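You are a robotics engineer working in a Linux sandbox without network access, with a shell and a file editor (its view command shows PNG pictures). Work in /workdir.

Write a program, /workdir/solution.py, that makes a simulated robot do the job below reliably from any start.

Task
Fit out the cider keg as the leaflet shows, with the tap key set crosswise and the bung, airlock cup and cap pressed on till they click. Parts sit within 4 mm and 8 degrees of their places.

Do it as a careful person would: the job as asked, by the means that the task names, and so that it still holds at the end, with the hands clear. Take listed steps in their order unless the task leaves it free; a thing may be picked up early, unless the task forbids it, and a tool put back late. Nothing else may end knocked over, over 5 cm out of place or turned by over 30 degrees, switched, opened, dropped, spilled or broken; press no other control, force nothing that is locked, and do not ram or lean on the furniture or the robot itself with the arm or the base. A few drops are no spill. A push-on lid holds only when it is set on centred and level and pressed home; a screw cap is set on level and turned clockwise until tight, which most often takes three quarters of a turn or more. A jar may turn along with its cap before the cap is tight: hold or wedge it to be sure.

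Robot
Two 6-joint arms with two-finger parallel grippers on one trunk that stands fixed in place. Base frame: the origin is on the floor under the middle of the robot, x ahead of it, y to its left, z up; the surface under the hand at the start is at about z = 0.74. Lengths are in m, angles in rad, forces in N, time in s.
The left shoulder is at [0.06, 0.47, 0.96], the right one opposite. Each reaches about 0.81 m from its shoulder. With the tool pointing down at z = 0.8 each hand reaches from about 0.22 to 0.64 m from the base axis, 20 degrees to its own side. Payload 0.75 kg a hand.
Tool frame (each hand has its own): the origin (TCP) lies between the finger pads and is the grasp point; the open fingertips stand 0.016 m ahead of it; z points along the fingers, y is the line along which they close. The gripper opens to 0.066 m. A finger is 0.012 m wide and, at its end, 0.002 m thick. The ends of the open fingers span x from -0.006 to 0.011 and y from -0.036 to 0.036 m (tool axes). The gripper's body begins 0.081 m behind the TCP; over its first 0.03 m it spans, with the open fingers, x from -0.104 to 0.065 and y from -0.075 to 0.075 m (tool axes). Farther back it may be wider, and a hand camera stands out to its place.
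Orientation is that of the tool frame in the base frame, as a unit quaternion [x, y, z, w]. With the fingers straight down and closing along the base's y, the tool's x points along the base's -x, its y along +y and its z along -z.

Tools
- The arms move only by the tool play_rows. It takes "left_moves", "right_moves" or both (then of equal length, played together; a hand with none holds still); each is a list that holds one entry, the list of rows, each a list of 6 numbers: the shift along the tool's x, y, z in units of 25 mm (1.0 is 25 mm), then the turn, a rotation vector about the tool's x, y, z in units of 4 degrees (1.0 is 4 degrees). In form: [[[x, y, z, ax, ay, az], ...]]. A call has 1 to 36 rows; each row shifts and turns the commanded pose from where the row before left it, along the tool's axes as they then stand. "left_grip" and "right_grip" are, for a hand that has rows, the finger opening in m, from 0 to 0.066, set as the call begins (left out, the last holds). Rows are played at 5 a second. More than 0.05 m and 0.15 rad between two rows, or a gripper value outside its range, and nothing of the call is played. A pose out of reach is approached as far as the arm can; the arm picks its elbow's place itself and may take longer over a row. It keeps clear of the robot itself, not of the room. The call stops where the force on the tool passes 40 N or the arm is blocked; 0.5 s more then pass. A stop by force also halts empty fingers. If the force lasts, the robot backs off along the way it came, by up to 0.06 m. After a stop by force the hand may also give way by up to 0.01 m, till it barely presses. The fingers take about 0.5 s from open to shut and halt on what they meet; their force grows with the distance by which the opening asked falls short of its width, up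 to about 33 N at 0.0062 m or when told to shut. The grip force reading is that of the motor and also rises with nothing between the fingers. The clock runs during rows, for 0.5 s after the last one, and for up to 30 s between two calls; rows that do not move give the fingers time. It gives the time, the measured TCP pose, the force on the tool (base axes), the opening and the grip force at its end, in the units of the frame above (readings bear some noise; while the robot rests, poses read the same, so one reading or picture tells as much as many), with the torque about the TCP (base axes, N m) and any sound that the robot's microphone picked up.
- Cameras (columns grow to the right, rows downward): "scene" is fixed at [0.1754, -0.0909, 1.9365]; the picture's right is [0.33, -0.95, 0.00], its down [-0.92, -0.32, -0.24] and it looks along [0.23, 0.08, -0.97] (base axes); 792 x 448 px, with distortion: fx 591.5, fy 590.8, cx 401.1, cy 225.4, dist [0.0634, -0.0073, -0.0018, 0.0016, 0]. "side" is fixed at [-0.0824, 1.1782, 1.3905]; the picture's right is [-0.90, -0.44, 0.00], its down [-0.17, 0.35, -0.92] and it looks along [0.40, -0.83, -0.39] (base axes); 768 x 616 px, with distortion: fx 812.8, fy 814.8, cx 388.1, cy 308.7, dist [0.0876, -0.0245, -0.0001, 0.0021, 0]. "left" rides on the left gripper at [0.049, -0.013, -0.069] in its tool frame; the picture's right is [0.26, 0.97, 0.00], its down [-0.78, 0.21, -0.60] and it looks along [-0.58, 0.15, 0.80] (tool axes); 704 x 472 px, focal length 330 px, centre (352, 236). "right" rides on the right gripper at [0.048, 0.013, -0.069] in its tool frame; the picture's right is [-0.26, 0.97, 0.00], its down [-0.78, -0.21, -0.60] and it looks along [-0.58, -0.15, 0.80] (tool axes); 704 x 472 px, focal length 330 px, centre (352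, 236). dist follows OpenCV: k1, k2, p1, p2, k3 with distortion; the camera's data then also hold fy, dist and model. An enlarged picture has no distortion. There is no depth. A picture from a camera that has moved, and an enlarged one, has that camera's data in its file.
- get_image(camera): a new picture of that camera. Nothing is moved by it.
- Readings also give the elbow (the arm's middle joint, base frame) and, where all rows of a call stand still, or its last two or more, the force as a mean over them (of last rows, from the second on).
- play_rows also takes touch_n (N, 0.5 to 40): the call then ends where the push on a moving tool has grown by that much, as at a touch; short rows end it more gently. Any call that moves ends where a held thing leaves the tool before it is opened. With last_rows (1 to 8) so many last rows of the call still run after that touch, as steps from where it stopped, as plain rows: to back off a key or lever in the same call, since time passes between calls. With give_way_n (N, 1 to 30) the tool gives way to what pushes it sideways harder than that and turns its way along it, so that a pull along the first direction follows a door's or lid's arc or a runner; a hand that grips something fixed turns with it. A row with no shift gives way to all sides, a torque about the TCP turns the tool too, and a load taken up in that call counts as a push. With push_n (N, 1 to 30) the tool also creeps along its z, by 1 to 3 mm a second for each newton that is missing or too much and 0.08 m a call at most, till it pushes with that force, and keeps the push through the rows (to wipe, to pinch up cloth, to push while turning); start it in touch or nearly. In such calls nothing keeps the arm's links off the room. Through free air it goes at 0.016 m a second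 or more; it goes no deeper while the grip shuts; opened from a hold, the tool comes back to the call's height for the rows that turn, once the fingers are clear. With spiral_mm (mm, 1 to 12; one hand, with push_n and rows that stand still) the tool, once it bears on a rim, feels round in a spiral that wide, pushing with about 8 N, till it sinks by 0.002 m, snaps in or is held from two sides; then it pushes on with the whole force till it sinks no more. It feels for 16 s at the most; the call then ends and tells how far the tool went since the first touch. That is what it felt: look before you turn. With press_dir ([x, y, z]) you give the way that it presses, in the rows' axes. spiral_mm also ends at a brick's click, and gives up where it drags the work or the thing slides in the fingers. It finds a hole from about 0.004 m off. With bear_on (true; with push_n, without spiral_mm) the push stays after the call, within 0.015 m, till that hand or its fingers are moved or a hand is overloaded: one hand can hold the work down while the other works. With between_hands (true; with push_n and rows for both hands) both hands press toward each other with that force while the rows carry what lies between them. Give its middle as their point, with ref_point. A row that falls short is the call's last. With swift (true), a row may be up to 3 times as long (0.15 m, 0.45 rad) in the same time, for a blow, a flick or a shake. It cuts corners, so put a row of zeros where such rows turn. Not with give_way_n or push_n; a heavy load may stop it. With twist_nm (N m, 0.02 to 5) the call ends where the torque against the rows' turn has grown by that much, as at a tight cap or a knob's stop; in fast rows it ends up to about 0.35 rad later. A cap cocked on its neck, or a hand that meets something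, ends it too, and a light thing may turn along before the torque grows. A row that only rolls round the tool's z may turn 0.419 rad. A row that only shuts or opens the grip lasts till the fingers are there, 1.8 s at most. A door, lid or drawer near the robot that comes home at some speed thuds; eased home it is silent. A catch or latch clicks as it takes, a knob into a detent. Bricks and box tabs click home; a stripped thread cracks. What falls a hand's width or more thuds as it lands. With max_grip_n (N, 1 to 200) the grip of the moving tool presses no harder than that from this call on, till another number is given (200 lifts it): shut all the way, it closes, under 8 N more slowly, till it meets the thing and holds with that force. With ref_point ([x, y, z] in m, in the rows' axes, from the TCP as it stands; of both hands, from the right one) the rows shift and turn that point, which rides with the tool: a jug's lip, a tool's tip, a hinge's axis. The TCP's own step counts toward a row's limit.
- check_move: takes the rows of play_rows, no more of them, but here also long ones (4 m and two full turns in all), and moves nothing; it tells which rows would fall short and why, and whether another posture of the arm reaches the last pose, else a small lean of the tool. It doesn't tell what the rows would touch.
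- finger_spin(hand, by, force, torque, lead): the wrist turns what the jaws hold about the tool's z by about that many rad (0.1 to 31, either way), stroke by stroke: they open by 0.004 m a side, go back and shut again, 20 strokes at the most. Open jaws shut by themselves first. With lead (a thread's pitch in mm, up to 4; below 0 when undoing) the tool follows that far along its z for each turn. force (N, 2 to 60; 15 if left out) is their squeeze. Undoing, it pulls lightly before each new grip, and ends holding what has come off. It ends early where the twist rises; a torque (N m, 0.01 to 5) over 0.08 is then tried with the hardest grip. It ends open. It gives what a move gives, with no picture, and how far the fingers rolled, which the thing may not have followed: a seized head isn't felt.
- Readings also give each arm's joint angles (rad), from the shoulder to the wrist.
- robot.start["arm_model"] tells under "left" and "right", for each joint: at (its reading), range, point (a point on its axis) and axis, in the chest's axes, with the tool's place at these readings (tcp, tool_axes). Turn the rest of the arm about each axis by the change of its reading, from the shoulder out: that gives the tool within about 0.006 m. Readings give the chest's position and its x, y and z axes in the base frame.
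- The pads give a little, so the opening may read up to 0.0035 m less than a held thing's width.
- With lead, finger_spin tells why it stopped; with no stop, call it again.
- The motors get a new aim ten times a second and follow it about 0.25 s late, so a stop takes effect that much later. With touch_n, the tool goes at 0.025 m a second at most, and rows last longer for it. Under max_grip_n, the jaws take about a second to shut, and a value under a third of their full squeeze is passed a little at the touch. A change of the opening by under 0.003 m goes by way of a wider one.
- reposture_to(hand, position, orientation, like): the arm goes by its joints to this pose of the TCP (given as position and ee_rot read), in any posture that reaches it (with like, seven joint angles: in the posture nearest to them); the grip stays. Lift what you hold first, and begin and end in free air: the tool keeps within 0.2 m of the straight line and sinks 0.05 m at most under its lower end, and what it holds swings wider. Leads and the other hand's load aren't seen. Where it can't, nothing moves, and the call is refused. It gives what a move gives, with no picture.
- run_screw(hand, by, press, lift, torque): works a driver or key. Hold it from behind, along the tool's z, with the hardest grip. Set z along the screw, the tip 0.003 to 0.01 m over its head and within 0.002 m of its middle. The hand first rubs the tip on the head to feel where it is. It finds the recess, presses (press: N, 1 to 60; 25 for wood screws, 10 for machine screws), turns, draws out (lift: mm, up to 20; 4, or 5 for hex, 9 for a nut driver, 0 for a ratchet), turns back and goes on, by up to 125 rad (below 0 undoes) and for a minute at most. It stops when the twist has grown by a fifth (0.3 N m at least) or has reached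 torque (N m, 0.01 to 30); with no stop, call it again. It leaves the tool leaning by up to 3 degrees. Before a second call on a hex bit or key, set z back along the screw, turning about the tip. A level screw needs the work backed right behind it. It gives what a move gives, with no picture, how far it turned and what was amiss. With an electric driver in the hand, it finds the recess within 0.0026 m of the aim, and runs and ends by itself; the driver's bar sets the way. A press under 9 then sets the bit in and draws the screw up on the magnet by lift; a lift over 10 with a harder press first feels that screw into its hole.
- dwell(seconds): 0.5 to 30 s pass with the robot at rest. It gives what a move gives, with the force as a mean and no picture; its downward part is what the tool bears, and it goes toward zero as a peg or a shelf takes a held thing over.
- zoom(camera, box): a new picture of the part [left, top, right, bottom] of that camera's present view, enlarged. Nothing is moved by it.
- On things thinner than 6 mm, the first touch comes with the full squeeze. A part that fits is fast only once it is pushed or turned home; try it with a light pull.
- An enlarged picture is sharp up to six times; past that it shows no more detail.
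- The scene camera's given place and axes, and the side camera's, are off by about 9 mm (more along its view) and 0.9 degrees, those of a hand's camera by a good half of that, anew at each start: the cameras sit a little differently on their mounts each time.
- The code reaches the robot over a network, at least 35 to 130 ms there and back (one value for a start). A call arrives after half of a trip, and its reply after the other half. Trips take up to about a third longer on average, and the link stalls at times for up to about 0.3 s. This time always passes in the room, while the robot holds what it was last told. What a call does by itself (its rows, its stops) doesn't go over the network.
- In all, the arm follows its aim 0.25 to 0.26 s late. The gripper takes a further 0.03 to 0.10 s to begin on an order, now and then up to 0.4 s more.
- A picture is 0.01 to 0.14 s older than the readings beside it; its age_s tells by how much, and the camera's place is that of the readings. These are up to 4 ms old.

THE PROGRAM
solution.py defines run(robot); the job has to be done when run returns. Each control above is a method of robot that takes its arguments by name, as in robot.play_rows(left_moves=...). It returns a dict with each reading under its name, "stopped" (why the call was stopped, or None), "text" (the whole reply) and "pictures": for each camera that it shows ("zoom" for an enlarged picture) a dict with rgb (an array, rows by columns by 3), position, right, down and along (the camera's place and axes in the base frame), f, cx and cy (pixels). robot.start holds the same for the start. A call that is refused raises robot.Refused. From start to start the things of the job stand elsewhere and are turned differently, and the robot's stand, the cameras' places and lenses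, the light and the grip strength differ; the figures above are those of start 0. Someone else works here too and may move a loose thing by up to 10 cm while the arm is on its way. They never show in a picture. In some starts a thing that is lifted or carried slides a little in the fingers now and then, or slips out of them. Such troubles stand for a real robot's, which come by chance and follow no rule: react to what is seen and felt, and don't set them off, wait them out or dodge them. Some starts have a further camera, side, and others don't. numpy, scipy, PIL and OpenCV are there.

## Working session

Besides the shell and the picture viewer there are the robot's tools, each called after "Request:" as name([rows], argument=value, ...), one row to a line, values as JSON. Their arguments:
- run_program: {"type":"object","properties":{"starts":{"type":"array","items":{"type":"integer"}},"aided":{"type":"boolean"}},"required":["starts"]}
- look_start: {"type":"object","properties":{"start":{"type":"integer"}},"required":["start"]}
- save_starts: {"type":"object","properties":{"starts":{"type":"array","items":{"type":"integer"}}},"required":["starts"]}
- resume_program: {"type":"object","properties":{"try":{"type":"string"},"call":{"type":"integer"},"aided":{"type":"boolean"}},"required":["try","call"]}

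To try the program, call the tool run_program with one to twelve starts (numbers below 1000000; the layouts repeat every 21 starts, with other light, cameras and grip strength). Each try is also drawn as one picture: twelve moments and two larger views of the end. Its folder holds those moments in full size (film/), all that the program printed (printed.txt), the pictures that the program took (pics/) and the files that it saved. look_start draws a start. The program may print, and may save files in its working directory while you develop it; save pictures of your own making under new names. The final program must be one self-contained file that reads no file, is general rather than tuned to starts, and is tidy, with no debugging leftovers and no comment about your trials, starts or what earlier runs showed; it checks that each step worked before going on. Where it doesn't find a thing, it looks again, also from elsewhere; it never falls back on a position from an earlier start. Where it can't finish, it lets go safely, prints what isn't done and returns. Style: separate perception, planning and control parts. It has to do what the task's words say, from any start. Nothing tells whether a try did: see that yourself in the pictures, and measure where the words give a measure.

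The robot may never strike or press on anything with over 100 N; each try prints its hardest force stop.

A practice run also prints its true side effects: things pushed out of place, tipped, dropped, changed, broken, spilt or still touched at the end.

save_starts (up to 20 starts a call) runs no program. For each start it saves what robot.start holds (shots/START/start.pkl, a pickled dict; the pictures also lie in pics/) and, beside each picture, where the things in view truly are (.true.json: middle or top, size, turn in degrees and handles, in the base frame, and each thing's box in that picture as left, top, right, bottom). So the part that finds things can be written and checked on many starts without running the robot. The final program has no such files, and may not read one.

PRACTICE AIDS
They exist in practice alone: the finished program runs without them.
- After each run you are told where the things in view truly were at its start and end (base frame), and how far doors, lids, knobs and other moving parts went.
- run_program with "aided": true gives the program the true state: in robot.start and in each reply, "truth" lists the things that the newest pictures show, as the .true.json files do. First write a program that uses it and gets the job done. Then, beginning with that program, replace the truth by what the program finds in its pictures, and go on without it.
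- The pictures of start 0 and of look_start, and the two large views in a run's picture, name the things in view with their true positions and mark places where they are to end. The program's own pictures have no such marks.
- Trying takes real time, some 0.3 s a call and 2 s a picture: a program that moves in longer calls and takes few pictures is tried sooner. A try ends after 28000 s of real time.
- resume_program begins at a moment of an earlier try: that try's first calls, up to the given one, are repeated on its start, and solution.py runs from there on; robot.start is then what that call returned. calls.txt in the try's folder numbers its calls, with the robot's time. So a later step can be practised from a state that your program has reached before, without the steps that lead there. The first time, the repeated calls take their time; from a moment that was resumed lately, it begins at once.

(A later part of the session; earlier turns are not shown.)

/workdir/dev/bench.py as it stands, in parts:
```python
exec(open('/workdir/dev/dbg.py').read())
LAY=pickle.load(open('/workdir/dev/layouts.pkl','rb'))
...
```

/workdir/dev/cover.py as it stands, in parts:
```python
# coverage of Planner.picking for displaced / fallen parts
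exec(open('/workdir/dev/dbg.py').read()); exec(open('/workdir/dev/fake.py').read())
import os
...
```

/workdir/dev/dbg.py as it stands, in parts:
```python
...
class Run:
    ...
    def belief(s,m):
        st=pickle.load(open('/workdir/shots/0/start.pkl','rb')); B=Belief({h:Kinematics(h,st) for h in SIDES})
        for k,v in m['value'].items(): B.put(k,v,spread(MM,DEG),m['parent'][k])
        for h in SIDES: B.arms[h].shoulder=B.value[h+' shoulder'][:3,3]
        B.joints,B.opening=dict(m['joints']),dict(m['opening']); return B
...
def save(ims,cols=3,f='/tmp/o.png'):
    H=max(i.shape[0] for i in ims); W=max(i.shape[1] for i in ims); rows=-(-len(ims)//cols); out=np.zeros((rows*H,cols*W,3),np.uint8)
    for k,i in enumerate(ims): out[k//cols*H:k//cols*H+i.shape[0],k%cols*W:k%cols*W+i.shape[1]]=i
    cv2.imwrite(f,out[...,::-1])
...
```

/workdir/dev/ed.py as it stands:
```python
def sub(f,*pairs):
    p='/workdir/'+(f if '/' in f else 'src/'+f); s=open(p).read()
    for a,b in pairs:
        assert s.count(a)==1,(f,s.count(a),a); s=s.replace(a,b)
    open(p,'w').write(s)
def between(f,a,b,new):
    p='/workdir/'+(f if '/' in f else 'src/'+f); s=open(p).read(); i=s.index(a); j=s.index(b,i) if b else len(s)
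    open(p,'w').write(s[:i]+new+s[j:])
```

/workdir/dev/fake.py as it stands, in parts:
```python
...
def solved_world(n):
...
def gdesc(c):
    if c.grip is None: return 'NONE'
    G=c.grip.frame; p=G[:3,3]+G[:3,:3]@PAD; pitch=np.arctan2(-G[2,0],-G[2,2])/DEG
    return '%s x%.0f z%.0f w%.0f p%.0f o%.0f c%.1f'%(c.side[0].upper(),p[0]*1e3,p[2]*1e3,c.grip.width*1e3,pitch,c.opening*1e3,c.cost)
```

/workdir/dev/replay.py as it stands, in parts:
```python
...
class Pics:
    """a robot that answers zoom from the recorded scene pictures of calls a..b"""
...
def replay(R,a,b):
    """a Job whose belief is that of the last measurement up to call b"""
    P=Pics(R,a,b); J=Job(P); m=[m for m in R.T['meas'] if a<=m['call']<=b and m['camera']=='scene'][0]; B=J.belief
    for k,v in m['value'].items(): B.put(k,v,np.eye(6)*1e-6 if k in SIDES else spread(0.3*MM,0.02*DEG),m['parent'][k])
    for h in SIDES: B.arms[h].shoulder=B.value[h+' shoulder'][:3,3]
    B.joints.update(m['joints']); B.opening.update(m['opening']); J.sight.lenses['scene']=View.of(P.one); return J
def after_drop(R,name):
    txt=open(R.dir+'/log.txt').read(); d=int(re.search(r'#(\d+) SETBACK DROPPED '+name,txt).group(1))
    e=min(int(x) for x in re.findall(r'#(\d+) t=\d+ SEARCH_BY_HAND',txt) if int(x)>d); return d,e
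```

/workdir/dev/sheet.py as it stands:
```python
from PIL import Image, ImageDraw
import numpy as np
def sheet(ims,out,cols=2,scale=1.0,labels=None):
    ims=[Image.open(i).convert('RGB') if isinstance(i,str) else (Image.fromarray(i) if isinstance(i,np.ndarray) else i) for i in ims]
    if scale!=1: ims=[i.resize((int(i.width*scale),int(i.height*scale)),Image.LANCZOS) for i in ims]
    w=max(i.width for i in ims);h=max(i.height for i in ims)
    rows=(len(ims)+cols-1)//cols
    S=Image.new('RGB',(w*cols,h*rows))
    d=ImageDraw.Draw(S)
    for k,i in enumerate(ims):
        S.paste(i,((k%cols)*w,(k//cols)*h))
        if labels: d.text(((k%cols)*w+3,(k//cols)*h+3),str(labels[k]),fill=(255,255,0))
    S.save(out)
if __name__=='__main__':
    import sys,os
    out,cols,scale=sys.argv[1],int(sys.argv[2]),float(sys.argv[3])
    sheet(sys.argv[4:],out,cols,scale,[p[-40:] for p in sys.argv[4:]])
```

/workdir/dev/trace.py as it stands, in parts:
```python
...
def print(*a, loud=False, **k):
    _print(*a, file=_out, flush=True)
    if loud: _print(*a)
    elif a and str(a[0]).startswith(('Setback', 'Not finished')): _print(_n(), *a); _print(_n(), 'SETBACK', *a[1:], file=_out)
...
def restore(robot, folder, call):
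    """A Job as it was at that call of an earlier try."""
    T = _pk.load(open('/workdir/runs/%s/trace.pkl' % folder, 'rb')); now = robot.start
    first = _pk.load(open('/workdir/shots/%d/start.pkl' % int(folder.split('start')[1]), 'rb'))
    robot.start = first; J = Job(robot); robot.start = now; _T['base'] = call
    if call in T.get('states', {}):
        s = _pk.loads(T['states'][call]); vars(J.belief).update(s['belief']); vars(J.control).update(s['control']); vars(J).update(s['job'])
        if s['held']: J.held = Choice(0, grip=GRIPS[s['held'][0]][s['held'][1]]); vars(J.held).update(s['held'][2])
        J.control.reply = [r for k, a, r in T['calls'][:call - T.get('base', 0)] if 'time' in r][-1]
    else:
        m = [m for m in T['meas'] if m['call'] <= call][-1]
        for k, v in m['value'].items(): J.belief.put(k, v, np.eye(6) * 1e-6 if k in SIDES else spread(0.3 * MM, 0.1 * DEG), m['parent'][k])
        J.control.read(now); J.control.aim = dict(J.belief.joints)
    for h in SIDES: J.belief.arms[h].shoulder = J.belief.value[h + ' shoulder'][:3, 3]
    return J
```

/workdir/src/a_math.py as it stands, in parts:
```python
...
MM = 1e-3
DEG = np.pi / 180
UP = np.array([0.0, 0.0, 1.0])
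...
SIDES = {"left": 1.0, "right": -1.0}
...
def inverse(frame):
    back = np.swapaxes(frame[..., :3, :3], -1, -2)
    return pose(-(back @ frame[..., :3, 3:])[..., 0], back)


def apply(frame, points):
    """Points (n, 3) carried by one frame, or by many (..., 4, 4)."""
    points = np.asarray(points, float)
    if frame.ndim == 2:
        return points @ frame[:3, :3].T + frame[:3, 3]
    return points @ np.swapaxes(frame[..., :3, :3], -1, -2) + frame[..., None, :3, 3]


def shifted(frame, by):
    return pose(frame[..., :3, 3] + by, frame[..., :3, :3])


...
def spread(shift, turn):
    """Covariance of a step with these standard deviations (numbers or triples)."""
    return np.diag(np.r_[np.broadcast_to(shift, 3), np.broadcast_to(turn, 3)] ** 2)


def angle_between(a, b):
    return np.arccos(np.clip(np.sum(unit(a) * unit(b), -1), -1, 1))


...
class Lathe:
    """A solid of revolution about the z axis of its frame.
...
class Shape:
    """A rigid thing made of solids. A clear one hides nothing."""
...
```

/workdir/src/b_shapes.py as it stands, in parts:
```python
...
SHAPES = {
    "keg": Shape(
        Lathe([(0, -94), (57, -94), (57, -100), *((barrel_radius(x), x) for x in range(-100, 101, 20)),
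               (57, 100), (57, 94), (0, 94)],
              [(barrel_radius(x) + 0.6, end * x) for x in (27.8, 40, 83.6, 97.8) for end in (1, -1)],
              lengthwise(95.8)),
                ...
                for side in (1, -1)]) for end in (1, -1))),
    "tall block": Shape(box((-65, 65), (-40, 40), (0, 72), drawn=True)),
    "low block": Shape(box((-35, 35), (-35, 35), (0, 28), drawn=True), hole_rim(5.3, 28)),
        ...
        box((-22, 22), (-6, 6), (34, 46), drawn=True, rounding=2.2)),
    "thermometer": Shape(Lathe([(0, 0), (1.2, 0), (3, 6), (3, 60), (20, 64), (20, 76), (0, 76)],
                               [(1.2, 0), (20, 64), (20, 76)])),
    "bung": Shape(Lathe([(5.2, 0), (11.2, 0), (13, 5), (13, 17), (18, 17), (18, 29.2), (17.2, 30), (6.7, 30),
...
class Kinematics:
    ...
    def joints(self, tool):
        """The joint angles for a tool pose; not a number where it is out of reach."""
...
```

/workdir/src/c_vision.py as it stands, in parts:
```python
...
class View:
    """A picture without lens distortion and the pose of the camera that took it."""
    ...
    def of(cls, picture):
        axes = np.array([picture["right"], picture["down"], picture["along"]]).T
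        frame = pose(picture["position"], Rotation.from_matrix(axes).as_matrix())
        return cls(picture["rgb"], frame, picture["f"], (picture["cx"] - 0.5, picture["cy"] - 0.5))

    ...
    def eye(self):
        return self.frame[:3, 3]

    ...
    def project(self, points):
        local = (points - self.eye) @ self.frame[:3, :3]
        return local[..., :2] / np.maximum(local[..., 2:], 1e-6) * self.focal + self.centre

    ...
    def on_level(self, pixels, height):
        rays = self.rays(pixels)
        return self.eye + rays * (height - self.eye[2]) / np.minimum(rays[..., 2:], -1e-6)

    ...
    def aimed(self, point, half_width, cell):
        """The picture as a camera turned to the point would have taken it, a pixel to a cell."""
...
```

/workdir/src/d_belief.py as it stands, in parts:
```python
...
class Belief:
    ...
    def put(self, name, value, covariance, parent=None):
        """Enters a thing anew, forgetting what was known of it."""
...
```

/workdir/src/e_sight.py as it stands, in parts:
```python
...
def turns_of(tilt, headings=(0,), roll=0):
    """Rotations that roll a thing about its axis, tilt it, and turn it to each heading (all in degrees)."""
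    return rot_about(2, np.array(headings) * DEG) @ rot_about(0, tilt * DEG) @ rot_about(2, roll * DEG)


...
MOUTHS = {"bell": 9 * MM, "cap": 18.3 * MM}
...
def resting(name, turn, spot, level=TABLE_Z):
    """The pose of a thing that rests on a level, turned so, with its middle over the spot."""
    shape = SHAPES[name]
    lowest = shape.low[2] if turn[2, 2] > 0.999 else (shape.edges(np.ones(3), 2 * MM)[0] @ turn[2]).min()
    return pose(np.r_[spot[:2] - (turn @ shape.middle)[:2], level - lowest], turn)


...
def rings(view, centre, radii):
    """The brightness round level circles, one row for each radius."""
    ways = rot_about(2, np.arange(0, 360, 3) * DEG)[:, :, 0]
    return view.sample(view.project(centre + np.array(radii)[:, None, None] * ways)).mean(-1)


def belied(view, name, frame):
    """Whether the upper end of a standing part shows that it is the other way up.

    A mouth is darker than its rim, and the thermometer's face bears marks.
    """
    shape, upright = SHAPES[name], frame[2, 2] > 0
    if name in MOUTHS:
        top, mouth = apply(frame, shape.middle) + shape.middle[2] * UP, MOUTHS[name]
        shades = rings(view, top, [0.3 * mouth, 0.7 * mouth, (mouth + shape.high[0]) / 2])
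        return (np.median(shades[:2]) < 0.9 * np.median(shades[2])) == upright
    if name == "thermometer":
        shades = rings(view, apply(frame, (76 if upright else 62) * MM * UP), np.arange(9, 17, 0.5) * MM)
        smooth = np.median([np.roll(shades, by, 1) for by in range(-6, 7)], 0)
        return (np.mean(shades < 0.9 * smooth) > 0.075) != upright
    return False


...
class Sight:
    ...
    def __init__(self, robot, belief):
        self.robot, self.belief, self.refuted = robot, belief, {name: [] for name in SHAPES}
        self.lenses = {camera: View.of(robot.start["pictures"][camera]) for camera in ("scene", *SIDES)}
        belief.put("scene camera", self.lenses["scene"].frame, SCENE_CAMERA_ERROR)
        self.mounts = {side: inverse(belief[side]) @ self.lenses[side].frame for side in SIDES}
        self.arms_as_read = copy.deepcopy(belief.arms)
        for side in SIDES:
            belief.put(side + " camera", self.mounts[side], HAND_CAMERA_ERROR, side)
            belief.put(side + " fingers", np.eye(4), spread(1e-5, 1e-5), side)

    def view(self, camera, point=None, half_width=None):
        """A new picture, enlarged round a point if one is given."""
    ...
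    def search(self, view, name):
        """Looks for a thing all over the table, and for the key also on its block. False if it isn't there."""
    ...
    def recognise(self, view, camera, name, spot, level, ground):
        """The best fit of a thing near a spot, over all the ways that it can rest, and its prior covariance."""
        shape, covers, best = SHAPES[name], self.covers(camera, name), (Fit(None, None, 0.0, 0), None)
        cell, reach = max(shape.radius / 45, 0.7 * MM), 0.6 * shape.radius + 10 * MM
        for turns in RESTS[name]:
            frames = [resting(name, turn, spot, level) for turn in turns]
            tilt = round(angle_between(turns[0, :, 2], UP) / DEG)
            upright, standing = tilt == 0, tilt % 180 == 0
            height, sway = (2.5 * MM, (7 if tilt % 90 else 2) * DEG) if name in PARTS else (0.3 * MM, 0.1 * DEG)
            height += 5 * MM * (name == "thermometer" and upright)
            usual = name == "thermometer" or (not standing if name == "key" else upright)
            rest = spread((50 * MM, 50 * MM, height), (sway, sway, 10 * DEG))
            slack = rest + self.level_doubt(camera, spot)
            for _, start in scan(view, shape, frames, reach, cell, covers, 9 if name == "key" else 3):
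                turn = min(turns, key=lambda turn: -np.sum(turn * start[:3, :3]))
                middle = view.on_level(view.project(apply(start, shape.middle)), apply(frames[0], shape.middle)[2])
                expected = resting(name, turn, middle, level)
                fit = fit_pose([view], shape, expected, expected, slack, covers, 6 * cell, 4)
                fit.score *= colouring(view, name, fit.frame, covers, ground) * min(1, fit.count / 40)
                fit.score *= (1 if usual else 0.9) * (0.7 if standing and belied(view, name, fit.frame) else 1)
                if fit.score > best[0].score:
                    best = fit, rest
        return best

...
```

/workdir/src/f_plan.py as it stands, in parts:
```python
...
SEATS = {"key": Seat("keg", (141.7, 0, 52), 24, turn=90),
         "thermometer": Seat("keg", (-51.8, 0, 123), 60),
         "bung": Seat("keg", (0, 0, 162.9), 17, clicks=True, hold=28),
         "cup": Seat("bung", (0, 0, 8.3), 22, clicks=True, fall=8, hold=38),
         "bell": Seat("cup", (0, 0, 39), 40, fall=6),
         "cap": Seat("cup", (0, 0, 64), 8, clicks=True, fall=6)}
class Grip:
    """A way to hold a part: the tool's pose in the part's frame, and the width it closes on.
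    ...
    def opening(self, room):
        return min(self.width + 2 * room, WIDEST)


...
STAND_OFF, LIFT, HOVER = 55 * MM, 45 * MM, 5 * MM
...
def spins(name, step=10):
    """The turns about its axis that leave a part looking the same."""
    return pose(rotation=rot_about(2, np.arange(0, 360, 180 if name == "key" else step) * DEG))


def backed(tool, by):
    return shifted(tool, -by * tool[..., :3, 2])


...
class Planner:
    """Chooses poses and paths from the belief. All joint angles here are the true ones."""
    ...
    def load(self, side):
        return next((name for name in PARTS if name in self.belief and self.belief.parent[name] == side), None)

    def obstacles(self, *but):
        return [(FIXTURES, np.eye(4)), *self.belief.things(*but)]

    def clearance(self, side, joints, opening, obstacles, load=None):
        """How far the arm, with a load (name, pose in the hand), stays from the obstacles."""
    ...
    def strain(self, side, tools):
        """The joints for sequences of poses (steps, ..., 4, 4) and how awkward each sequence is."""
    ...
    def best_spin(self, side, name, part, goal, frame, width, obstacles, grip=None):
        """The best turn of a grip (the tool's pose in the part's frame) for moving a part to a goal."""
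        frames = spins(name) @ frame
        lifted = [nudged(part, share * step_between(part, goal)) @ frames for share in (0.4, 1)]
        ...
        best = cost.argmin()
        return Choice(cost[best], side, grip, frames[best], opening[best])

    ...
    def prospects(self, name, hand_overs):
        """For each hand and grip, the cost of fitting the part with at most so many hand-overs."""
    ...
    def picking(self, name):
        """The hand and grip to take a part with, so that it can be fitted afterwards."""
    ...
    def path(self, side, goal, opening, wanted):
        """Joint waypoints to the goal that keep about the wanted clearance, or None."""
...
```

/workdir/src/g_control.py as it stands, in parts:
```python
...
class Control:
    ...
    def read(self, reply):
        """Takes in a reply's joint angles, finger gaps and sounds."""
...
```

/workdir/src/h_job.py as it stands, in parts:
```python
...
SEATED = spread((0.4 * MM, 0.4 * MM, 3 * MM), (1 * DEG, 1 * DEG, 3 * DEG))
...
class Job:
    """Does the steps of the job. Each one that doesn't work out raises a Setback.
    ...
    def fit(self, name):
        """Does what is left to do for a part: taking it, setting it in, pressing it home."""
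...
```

```bash
cd /workdir; cat > /tmp/th.py <<'E'
exec(open('/workdir/dev/replay.py').read())
import os
out=[]
for d in sorted(glob.glob('/workdir/runs/04[2-9]_*')+glob.glob('/workdir/runs/05*')):
    if not os.path.exists(d+'/trace.pkl'): continue
    txt=open(d+'/log.txt').read(); m=re.search(r'#(\d+) search scene thermometer \[(.*?)\] tilt (\d+)',txt)
    if not m or int(m.group(1))>25: continue
    R=Run(d.split('/')[-1]); c=int(m.group(1))
    try: v=R.view(c)
    except Exception as e: continue
    ms=[x for x in R.T['meas'] if x['call']<=c and x['camera']=='scene']
    if not ms: continue
    cam=ms[-1]['value']['scene camera']; k,a,rec=R.T['calls'][c-1]
    out.append(dict(run=d.split('/')[-1],n=R.n,call=c,rgb=v.rgb.astype(np.uint8),focal=v.focal,centre=v.centre,frame=cam,mid=np.array(m.group(2).split(),float)*MM,tilt=int(m.group(3)),m=ms[-1]))
pickle.dump(out,open('/tmp/th.pkl','wb')); print(len(out))
ims=[]
for o in out:
    if o['n']%21 in (1,18):
        v=View(o['rgb'],o['frame'],o['focal'],o['centre']); a,_=v.aimed(o['mid'],0.05,0.1/220); im=a.rgb.astype(np.uint8).copy()
        cv2.putText(im,'%s t%d'%(o['run'],o['tilt']),(2,12),0,0.4,(255,0,0)); ims.append(im)
for o in [o for o in out if o['n']%21 not in (1,18,14)][-24::3]:
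        v=View(o['rgb'],o['frame'],o['focal'],o['centre']); a,_=v.aimed(o['mid'],0.05,0.1/220); im=a.rgb.astype(np.uint8).copy()
        cv2.putText(im,'%s t%d'%(o['run'],o['tilt']),(2,12),0,0.4,(255,0,0)); ims.append(im)
save(ims,6)
E
python /tmp/th.py
```

```text
74
```

View /tmp/o.png

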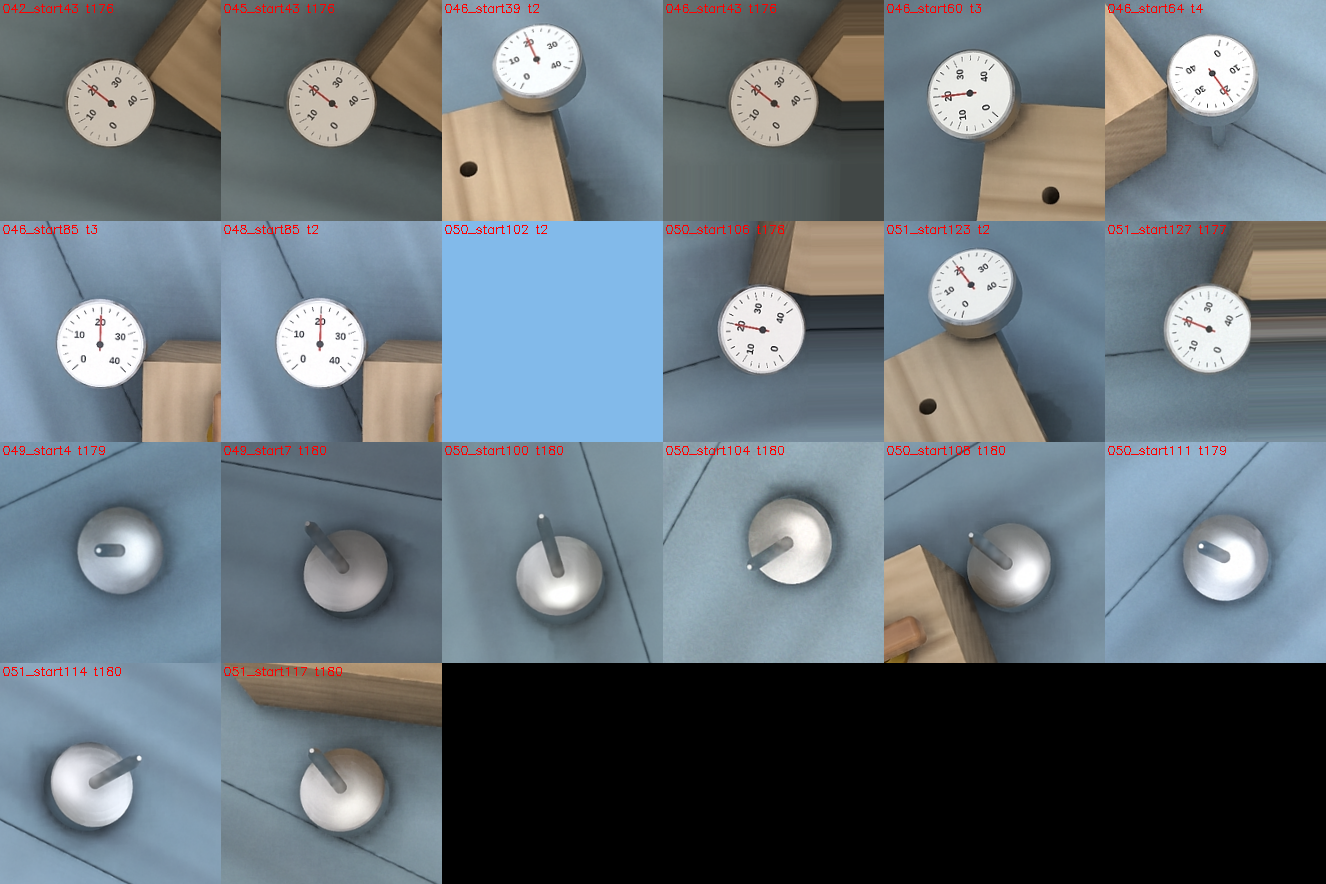

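```bash
cd /workdir; cat > /tmp/th2.py <<'E'
exec(open('/workdir/dev/replay.py').read())
D=pickle.load(open('/tmp/th.pkl','rb'))
_b=belied; _c=colouring; _f=fit_pose
def marks(view,frame):
    upright=frame[2,2]>0
    shades = rings(view, apply(frame, (76 if upright else 62) * MM * UP), np.arange(9, 17, 0.5) * MM)
    smooth = np.median([np.roll(shades, by, 1) for by in range(-6, 7)], 0)
    return np.mean(shades < 0.9 * smooth)
last={}
def fit_pose(*a,**k):
    f=_f(*a,**k); last['f']=f; return f
def colouring(view,name,frame,covers,ground):
    c=_c(view,name,frame,covers,ground); f=last['f']
    print('   tilt %3.0f mid'%(angle_between(frame[:3,2],UP)/DEG),(apply(frame,SHAPES[name].middle)/MM).round(0),'score %.2f n%d col %.2f marks %.3f'%(f.score,f.count,c,marks(view,frame))); return c
for o in D:
    if o['run'] in sys.argv[1:]:
        print(o['run']); R=Run(o['run']); c=o['call']
        P=Pics(R,1,c); J=Job(P); m=o['m']; B=J.belief
        for k,v in m['value'].items(): B.put(k,v,np.eye(6)*1e-6 if k in SIDES else spread(0.3*MM,0.02*DEG),m['parent'][k])
        B.put('scene camera',m['value']['scene camera'],spread((2*MM,2*MM,3*MM),0.3*DEG))
        B.joints.update(m['joints']); B.opening.update(m['opening']); J.sight.lenses['scene']=View.of(P.one)
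        print(J.sight.search(J.sight.view('scene'),'thermometer'), (apply(B['thermometer'],SHAPES['thermometer'].middle)/MM).round(0), B['thermometer'][2,2].round(2))
E
python /tmp/th2.py 051_start127 050_start106 048_start85 2>&1 | head -70
```

```text
048_start85
   tilt   1 mid [656. 151. 761.] score 0.65 n52 col 1.00 marks 0.138
   tilt   1 mid [631. 184. 781.] score 0.45 n40 col 0.61 marks 0.009
   tilt   0 mid [671. 187. 779.] score 0.21 n49 col 0.06 marks 0.000
   tilt 177 mid [665. 154. 780.] score 0.88 n53 col 1.00 marks 0.133
   tilt 176 mid [647. 187. 778.] score 0.73 n11 col 0.00 marks 0.009
   tilt 179 mid [645. 189. 778.] score 0.66 n11 col 0.00 marks 0.004
   tilt  74 mid [668. 115. 751.] score 0.41 n77 col 1.00 marks 0.125
   tilt  68 mid [628. 177. 755.] score 0.36 n37 col 1.00 marks 0.066
   tilt  76 mid [660. 187. 751.] score 0.36 n59 col 1.00 marks 0.069
True [656. 150. 777.] 1.0
050_start106
   tilt   2 mid [659. 159. 768.] score 0.58 n53 col 1.00 marks 0.113
   tilt   0 mid [643. 191. 776.] score 0.28 n47 col 0.62 marks 0.020
   tilt   1 mid [684. 182. 778.] score 0.17 n62 col 0.17 marks 0.000
   tilt 177 mid [664. 167. 776.] score 0.77 n47 col 1.00 marks 0.136
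   tilt 179 mid [654. 206. 777.] score 0.38 n26 col 0.76 marks 0.022
   tilt 180 mid [642. 209. 778.] score 0.00 n0 col 0.00 marks 0.001
   tilt  65 mid [669. 193. 759.] score 0.43 n82 col 1.00 marks 0.107
   tilt  66 mid [666. 127. 758.] score 0.35 n91 col 1.00 marks 0.130
   tilt  69 mid [666. 126. 756.] score 0.38 n90 col 1.00 marks 0.122
   tilt   4 mid [626.  24. 768.] score 0.43 n54 col 1.00 marks 0.014
   tilt   1 mid [642.  56. 777.] score 0.16 n55 col 0.10 marks 0.000
   tilt   0 mid [640.  -9. 778.] score 0.20 n55 col 0.11 marks 0.000
   tilt 175 mid [626.  25. 775.] score 0.48 n53 col 1.00 marks 0.011
   tilt 180 mid [648.  -3. 778.] score 0.18 n54 col 0.14 marks 0.000
   tilt 179 mid [610.  57. 778.] score 0.15 n54 col 0.15 marks 0.000
   tilt  71 mid [645.  11. 754.] score 0.23 n99 col 0.15 marks 0.009
   tilt  71 mid [645.   8. 754.] score 0.23 n99 col 0.14 marks 0.011
   tilt  70 mid [646.  45. 754.] score 0.25 n99 col 0.15 marks 0.010
   tilt   2 mid [403. 349. 770.] score 0.37 n70 col 0.06 marks 0.013
   tilt   1 mid [383. 303. 777.] score 0.17 n65 col 0.10 marks 0.000
   tilt   2 mid [382. 308. 777.] score 0.19 n66 col 0.11 marks 0.000
   tilt 179 mid [399. 364. 779.] score 0.35 n92 col 0.08 marks 0.007
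   tilt 180 mid [420. 359. 778.] score 0.18 n90 col 0.11 marks 0.056
   tilt 179 mid [377. 329. 778.] score 0.13 n88 col 0.11 marks 0.000
   tilt  73 mid [375. 384. 753.] score 0.22 n90 col 0.04 marks 0.017
   tilt  70 mid [372. 378. 755.] score 0.22 n91 col 0.04 marks 0.021
   tilt  74 mid [393. 321. 752.] score 0.35 n84 col 0.12 marks 0.021
True [659. 158. 777.] 1.0
051_start127
   tilt   2 mid [653. 170. 773.] score 0.51 n53 col 1.00 marks 0.116
   tilt   1 mid [633. 204. 773.] score 0.22 n40 col 0.00 marks 0.006
   tilt   0 mid [627. 206. 776.] score 0.24 n34 col 0.00 marks 0.004
   tilt 178 mid [657. 177. 778.] score 0.84 n49 col 1.00 marks 0.124
   tilt 178 mid [685. 205. 779.] score 0.23 n54 col 0.14 marks 0.000
   tilt 180 mid [631. 206. 778.] score 0.00 n0 col 0.00 marks 0.009
   tilt  65 mid [662. 205. 757.] score 0.38 n84 col 1.00 marks 0.098
   tilt  75 mid [622. 198. 750.] score 0.34 n51 col 1.00 marks 0.093
   tilt  60 mid [668. 198. 760.] score 0.31 n82 col 1.00 marks 0.098
   tilt   2 mid [622.  38. 772.] score 0.39 n53 col 1.00 marks 0.004
   tilt   1 mid [640.  68. 778.] score 0.16 n54 col 0.12 marks 0.000
   tilt   0 mid [640.   5. 776.] score 0.22 n54 col 0.10 marks 0.000
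   tilt 178 mid [626.  36. 779.] score 0.51 n53 col 1.00 marks 0.003
   tilt 179 mid [646.   8. 779.] score 0.21 n54 col 0.20 marks 0.000
   tilt 178 mid [647.  69. 778.] score 0.18 n54 col 0.09 marks 0.000
   tilt  72 mid [644.  23. 753.] score 0.24 n99 col 0.18 marks 0.006
   tilt  72 mid [643.  56. 753.] score 0.24 n98 col 0.12 marks 0.014
   tilt  72 mid [644.  21. 753.] score 0.25 n99 col 0.18 marks 0.011
   tilt   3 mid [399. 352. 780.] score 0.42 n63 col 0.13 marks 0.001
   tilt   2 mid [375. 311. 777.] score 0.18 n63 col 0.10 marks 0.000
   tilt   1 mid [374. 385. 777.] score 0.18 n66 col 0.06 marks 0.000
   tilt 178 mid [386. 371. 778.] score 0.30 n90 col 0.08 marks 0.000
   tilt 178 mid [410. 365. 777.] score 0.22 n89 col 0.12 marks 0.061
   tilt 180 mid [367. 329. 778.] score 0.16 n90 col 0.11 marks 0.000
   tilt  82 mid [424. 319. 747.] score 0.33 n95 col 0.06 marks 0.043
   tilt  68 mid [362. 382. 756.] score 0.26 n91 col 0.03 marks 0.019
   tilt  74 mid [389. 313. 752.] score 0.23 n97 col 0.21 marks 0.087
True [656. 176. 779.] -1.0
```

```bash
cd /workdir; cat > /tmp/th3.py <<'E'
exec(open('/workdir/dev/replay.py').read())
D=pickle.load(open('/tmp/th.pkl','rb')); ims=[]
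for o in D:
    if o['run'] in ('042_start43','051_start127','048_start85','046_start64'):
        v=View(o['rgb'],o['frame'],o['focal'],o['centre'])
        a,_=v.aimed(o['mid']+(0.03*UP if o['tilt']<90 else -0.03*UP),0.03,0.06/440); ims.append(a.rgb.astype(np.uint8))
save(ims,2)
E
python /tmp/th3.py
```

```text
(no output)
```

View /tmp/o.png

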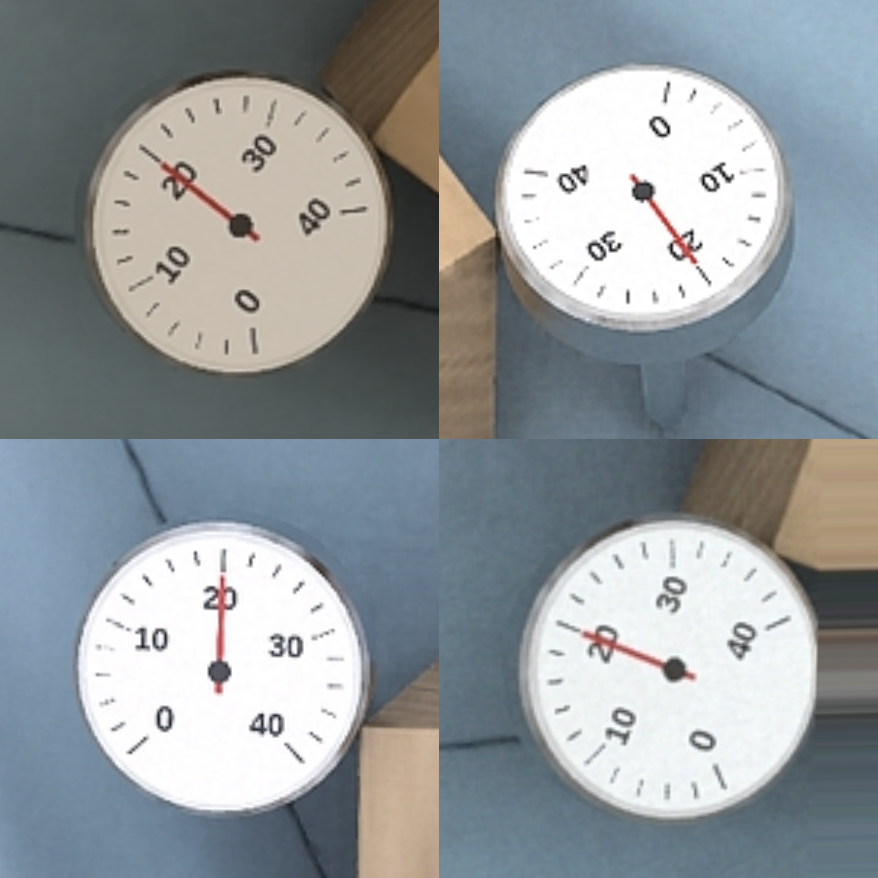

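```bash
cd /workdir; cat > /tmp/th4.py <<'E'
exec(open('/workdir/dev/replay.py').read())
D=pickle.load(open('/tmp/th.pkl','rb'))
def marks(view,frame):
    upright=frame[2,2]>0
    shades = rings(view, apply(frame, (76 if upright else 62) * MM * UP), np.arange(9, 17, 0.5) * MM)
    smooth = np.median([np.roll(shades, by, 1) for by in range(-6, 7)], 0)
    return np.mean(shades < 0.9 * smooth)
P=[(0,0),(1.2,0),(3,6),(3,60),(20,64),(20,75),(19,76),(0,76)]
V={'old':SHAPES['thermometer'],'a':Shape(Lathe(P,[(1.2,0),(20,64),(20,75),(19,76)])),'b':Shape(Lathe(P,[(1.2,0),(20,64),(19,76)])),'c':Shape(Lathe(P,[(1.2,0),(20,64),(19.3,76)]))}
res={}
for o in D:
    lay=o['n']%21
    if lay==14 or o['run']=='050_start102': continue
    v=View(o['rgb'],o['frame'],o['focal'],o['centre']); up=lay in(1,18); row=[]
    for k,sh in V.items():
        SHAPES['thermometer']=sh; r=[]
        for tilt in (0,180):
            turn=turns_of(tilt)[0]; zmid=0.79 if lay==18 and tilt==0 else 0.778
            dial=o['mid']+(0.035 if o['tilt']<90 else -0.03)*UP
            dz=zmid+(0.038 if tilt==0 else -0.03); c=v.on_level(v.project(dial),dz); e=resting('thermometer',turn,c); e[2,3]+=zmid-0.778
            f=fit_pose([v],sh,e,e,spread((50*MM,50*MM,(7.5 if tilt==0 else 2.5)*MM),(2*DEG,2*DEG,10*DEG)),[],4.2*MM,4)
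            r.append((f.score*min(1,f.count/40),marks(v,f.frame),(apply(f.frame,sh.middle)[2]-zmid)/MM))
        res.setdefault((k,up),[]).append(r); row.append('%s %.2f/%.2f dz%3.0f'%(k,r[0][0],r[1][0],r[0][2]))
    if up: print(o['run'],' | '.join(row),'marks %.3f %.3f'%(r[0][1],r[1][1]))
for (k,up),r in res.items():
    r=np.array(r)
    if not up: print(k,'inverted: true score min/med %.2f %.2f'%(r[:,1,0].min(),np.median(r[:,1,0])),'upright hyp max %.2f'%r[:,0,0].max(),'marks max',r[:,:,1].max(0),np.sort(r[:,1,1])[-5:])
E
python /tmp/th4.py
```

```text
042_start43 old 0.67/0.87 dz-19 | a 0.67/0.87 dz  1 | b 0.86/0.83 dz -7 | c 0.85/0.83 dz-18 marks 0.129 0.127
045_start43 old 0.71/0.87 dz-21 | a 0.64/0.85 dz  1 | b 0.86/0.83 dz -7 | c 0.86/0.83 dz-18 marks 0.129 0.127
046_start39 old 0.74/0.49 dz -2 | a 0.78/0.51 dz -5 | b 0.76/0.51 dz -5 | c 0.69/0.48 dz -4 marks 0.129 0.118
046_start43 old 0.65/0.86 dz-15 | a 0.74/0.86 dz  1 | b 0.87/0.83 dz -6 | c 0.86/0.83 dz-18 marks 0.127 0.130
046_start60 old 0.87/0.60 dz -2 | a 0.88/0.60 dz -0 | b 0.86/0.59 dz -1 | c 0.80/0.61 dz -7 marks 0.128 0.130
046_start64 old 0.74/0.50 dz-11 | a 0.78/0.54 dz -3 | b 0.77/0.57 dz  0 | c 0.76/0.55 dz -7 marks 0.116 0.124
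046_start85 old 0.71/0.87 dz-12 | a 0.77/0.88 dz  1 | b 0.81/0.84 dz  1 | c 0.80/0.84 dz -9 marks 0.130 0.129
048_start85 old 0.69/0.88 dz-12 | a 0.76/0.88 dz  1 | b 0.79/0.82 dz  1 | c 0.80/0.82 dz -9 marks 0.126 0.129
050_start106 old 0.63/0.77 dz -4 | a 0.72/0.79 dz -3 | b 0.81/0.83 dz  1 | c 0.75/0.83 dz -8 marks 0.130 0.132
051_start123 old 0.69/0.46 dz -3 | a 0.78/0.39 dz -6 | b 0.75/0.46 dz -3 | c 0.67/0.39 dz  3 marks 0.120 0.131
051_start127 old 0.63/0.85 dz -4 | a 0.59/0.85 dz -5 | b 0.70/0.73 dz-10 | c 0.78/0.73 dz-16 marks 0.126 0.129
old inverted: true score min/med 0.70 0.84 upright hyp max 0.65 marks max [0.04 0.03] [0.03 0.03 0.03 0.03 0.03]
a inverted: true score min/med 0.71 0.85 upright hyp max 0.61 marks max [0.04 0.03] [0.03 0.03 0.03 0.03 0.03]
b inverted: true score min/med 0.80 0.91 upright hyp max 0.75 marks max [0.04 0.03] [0.03 0.03 0.03 0.03 0.03]
c inverted: true score min/med 0.78 0.88 upright hyp max 0.75 marks max [0.04 0.03] [0.03 0.03 0.03 0.03 0.03]
```

```bash
cd /workdir; python - <<'E'
exec(open('/workdir/dev/ed.py').read())
sub('b_shapes.py',('''(20, 64), (20, 76), (0, 76)],
                               [(1.2, 0), (20, 64), (20, 76)])),''','''(20, 64), (20, 75), (19, 76), (0, 76)],
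                               [(1.2, 0), (20, 64), (20, 75), (19, 76)])),'''))
between('e_sight.py','def belied(','def colouring(','''def way_up(view, name, frame):
    """A factor for how well the upper end of a standing part goes with its being that way up.

    A mouth is darker than its rim, and the thermometer's face bears marks.
    """
    shape, upright = SHAPES[name], frame[2, 2] > 0
    if name in MOUTHS:
        top, mouth = apply(frame, shape.middle) + shape.middle[2] * UP, MOUTHS[name]
        shades = rings(view, top, [0.3 * mouth, 0.7 * mouth, (mouth + shape.high[0]) / 2])
        return 0.7 if (np.median(shades[:2]) < 0.9 * np.median(shades[2])) == upright else 1
    if name == "thermometer":
        shades = rings(view, apply(frame, (76 if upright else 62) * MM * UP), np.arange(9, 17, 0.5) * MM)
        smooth = np.median([np.roll(shades, by, 1) for by in range(-6, 7)], 0)
        marked = np.mean(shades < 0.9 * smooth) > 0.075
        return 0.4 if marked != upright else 1.25 if marked else 1
    return 1


''')
sub('e_sight.py',('(0.7 if standing and belied(view, name, fit.frame) else 1)','(way_up(view, name, fit.frame) if standing else 1)'))
E
sed -i 's/^_b=belied; /_b=0; /' /tmp/th2.py; python /tmp/th2.py 051_start127 050_start106 048_start85 046_start43 046_start39 2>&1 | grep -v "col 0\.\|tilt  [5-8]"
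cat > /tmp/bb.py <<'E'
exec(open('/workdir/dev/dbg.py').read()); exec(open('/workdir/dev/fake.py').read())
R,B,S=solved_world(1); P=Planner(B); B.put('key',SEATS['key'].frame,SEATED,'keg')
part=resting('thermometer',turns_of(180)[0],np.array([0.7,0.249])); B.put('thermometer',part,SEATED)
print(apply(inverse(B['tall block']),part[:3,3])/MM)
over=shifted(part,LIFT*UP)
for z in (11,8,5):
    print(z,[(p,round(float(P.best_spin('left','thermometer',part,over,Grip((0,0,z),6,p).frame,0.006,P.obstacles('thermometer')).cost),1)) for p in (90,100,115,125,135,140,145,150,155,160,-155,-145,-135,-115,-90)])
print(gdesc(P.picking('thermometer')))
E
python /tmp/bb.py
```

```text
046_start39
   tilt   2 mid [575. 374. 779.] score 0.80 n99 col 1.00 marks 0.128
   tilt 179 mid [597. 415. 778.] score 0.45 n82 col 1.00 marks 0.121
True [575. 373. 780.] 1.0
046_start43
   tilt   3 mid [656. 164. 778.] score 0.64 n89 col 1.00 marks 0.126
   tilt 176 mid [664. 171. 781.] score 0.86 n49 col 1.00 marks 0.131
True [657. 164. 778.] 1.0
048_start85
   tilt   2 mid [653. 150. 780.] score 0.72 n87 col 1.00 marks 0.128
   tilt 177 mid [665. 154. 780.] score 0.89 n53 col 1.00 marks 0.134
True [653. 150. 779.] 1.0
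050_start106
   tilt   3 mid [658. 153. 776.] score 0.66 n94 col 1.00 marks 0.135
   tilt 177 mid [664. 167. 775.] score 0.80 n47 col 1.00 marks 0.135
True [658. 153. 777.] 1.0
051_start127
   tilt   3 mid [650. 169. 769.] score 0.63 n86 col 1.00 marks 0.122
   tilt 178 mid [657. 177. 779.] score 0.85 n49 col 1.00 marks 0.127
True [650. 168. 777.] 1.0
[ 28.49 -60.95  76.02]
11 [(90, inf), (100, inf), (115, inf), (125, inf), (135, inf), (140, inf), (145, inf), (150, inf), (155, inf), (160, inf), (-155, 3.7), (-145, inf), (-135, inf), (-115, inf), (-90, inf)]
8 [(90, inf), (100, inf), (115, inf), (125, inf), (135, inf), (140, inf), (145, inf), (150, 2.2), (155, 2.3), (160, inf), (-155, 3.8), (-145, 1.5), (-135, inf), (-115, inf), (-90, inf)]
5 [(90, inf), (100, inf), (115, inf), (125, inf), (135, inf), (140, 2.5), (145, 1.9), (150, 2.1), (155, 2.2), (160, inf), (-155, 4.3), (-145, 1.3), (-135, 2.3), (-115, inf), (-90, inf)]
L x0 z11 w6 p-155 o28 c11.9
```

```bash
cd /workdir; cat > /tmp/bb.py <<'E'
exec(open('/workdir/dev/dbg.py').read()); exec(open('/workdir/dev/fake.py').read())
R=Run('051_start127'); m=[m for m in R.T['meas'] if m['call']>=122][0]; m=[m for m in R.T['meas'] if m['call']<=123 and 'thermometer' in m['value']][-1]; B=R.belief(m); P=Planner(B)
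part=B['thermometer']; print(part[:3,3],B['tall block'][:3,3],B.arms['left'].shoulder, apply(inverse(B['tall block']),part[:3,3])/MM)
over=shifted(part,LIFT*UP); obs=P.obstacles('thermometer')
for z in (11,6):
  for p in (115,125,135,145,150,155,-155,-145,-135,-125):
    g=Grip((0,0,z),6,p); tools=part@spins('thermometer')@g.frame
    j,c=P.strain('left',np.stack([backed(tools,STAND_OFF),tools,shifted(tools,LIFT*UP)])); ok=np.isfinite(c)
    cl=P.clearance('left',j[1,ok],0.015,obs+[(SHAPES['thermometer'],part)]) if ok.any() else np.zeros(1)
    print(z,p,'reach',ok.sum(),'clear %.1f'%(cl.max()/MM),'cost %.1f'%P.best_spin('left','thermometer',part,over,g.frame,0.006,obs).cost)
print(gdesc(P.picking('thermometer')))
for s,c in P.prospects('thermometer',3).items(): print(s,c.round(0))
E
python /tmp/bb.py
```

```text
[0.7  0.25 0.82] [0.63 0.25 0.74] [0.05 0.47 0.96] [ 30.37 -60.29  75.88]
11 115 reach 8 clear -12.2 cost inf
11 125 reach 6 clear -8.3 cost inf
11 135 reach 8 clear -4.4 cost inf
11 145 reach 7 clear -3.0 cost inf
11 150 reach 5 clear -1.9 cost inf
11 155 reach 0 clear 0.0 cost inf
11 -155 reach 0 clear 0.0 cost inf
11 -145 reach 7 clear -0.6 cost inf
11 -135 reach 9 clear -3.1 cost inf
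11 -125 reach 6 clear -8.2 cost inf
6 115 reach 8 clear -7.5 cost inf
6 125 reach 7 clear -4.5 cost inf
6 135 reach 8 clear -1.4 cost inf
6 145 reach 7 clear 1.1 cost 2.6
6 150 reach 5 clear 1.7 cost 2.4
6 155 reach 0 clear 0.0 cost inf
6 -155 reach 0 clear 0.0 cost inf
6 -145 reach 7 clear 3.1 cost 1.6
6 -135 reach 9 clear 1.5 cost 2.2
6 -125 reach 7 clear -8.2 cost inf
NONE
left [ 1.  0.  0.  0.  0.  0.  1.  1.  1.  2.  3. 14. 14. 14.  7.  7.  7.  7.  7.  7.  7.  7.  7.  7.  7.  8.  8.  8.  8.  8.  8.  8.  8.  8.  8.  8.  8.  8.  7.  7.  9.  9.]
right [10. 10. 13.  4.  0.  0.  1.  1.  2. 15. 15. 12. 14. 14.  7.  7.  7.  7.  7.  7.  7.  7.  7.  7.  7.  8.  8.  8.  8.  8.  8.  8.  8.  8.  8.  8.  7.  7.  7.  7.  9.  9.]
```

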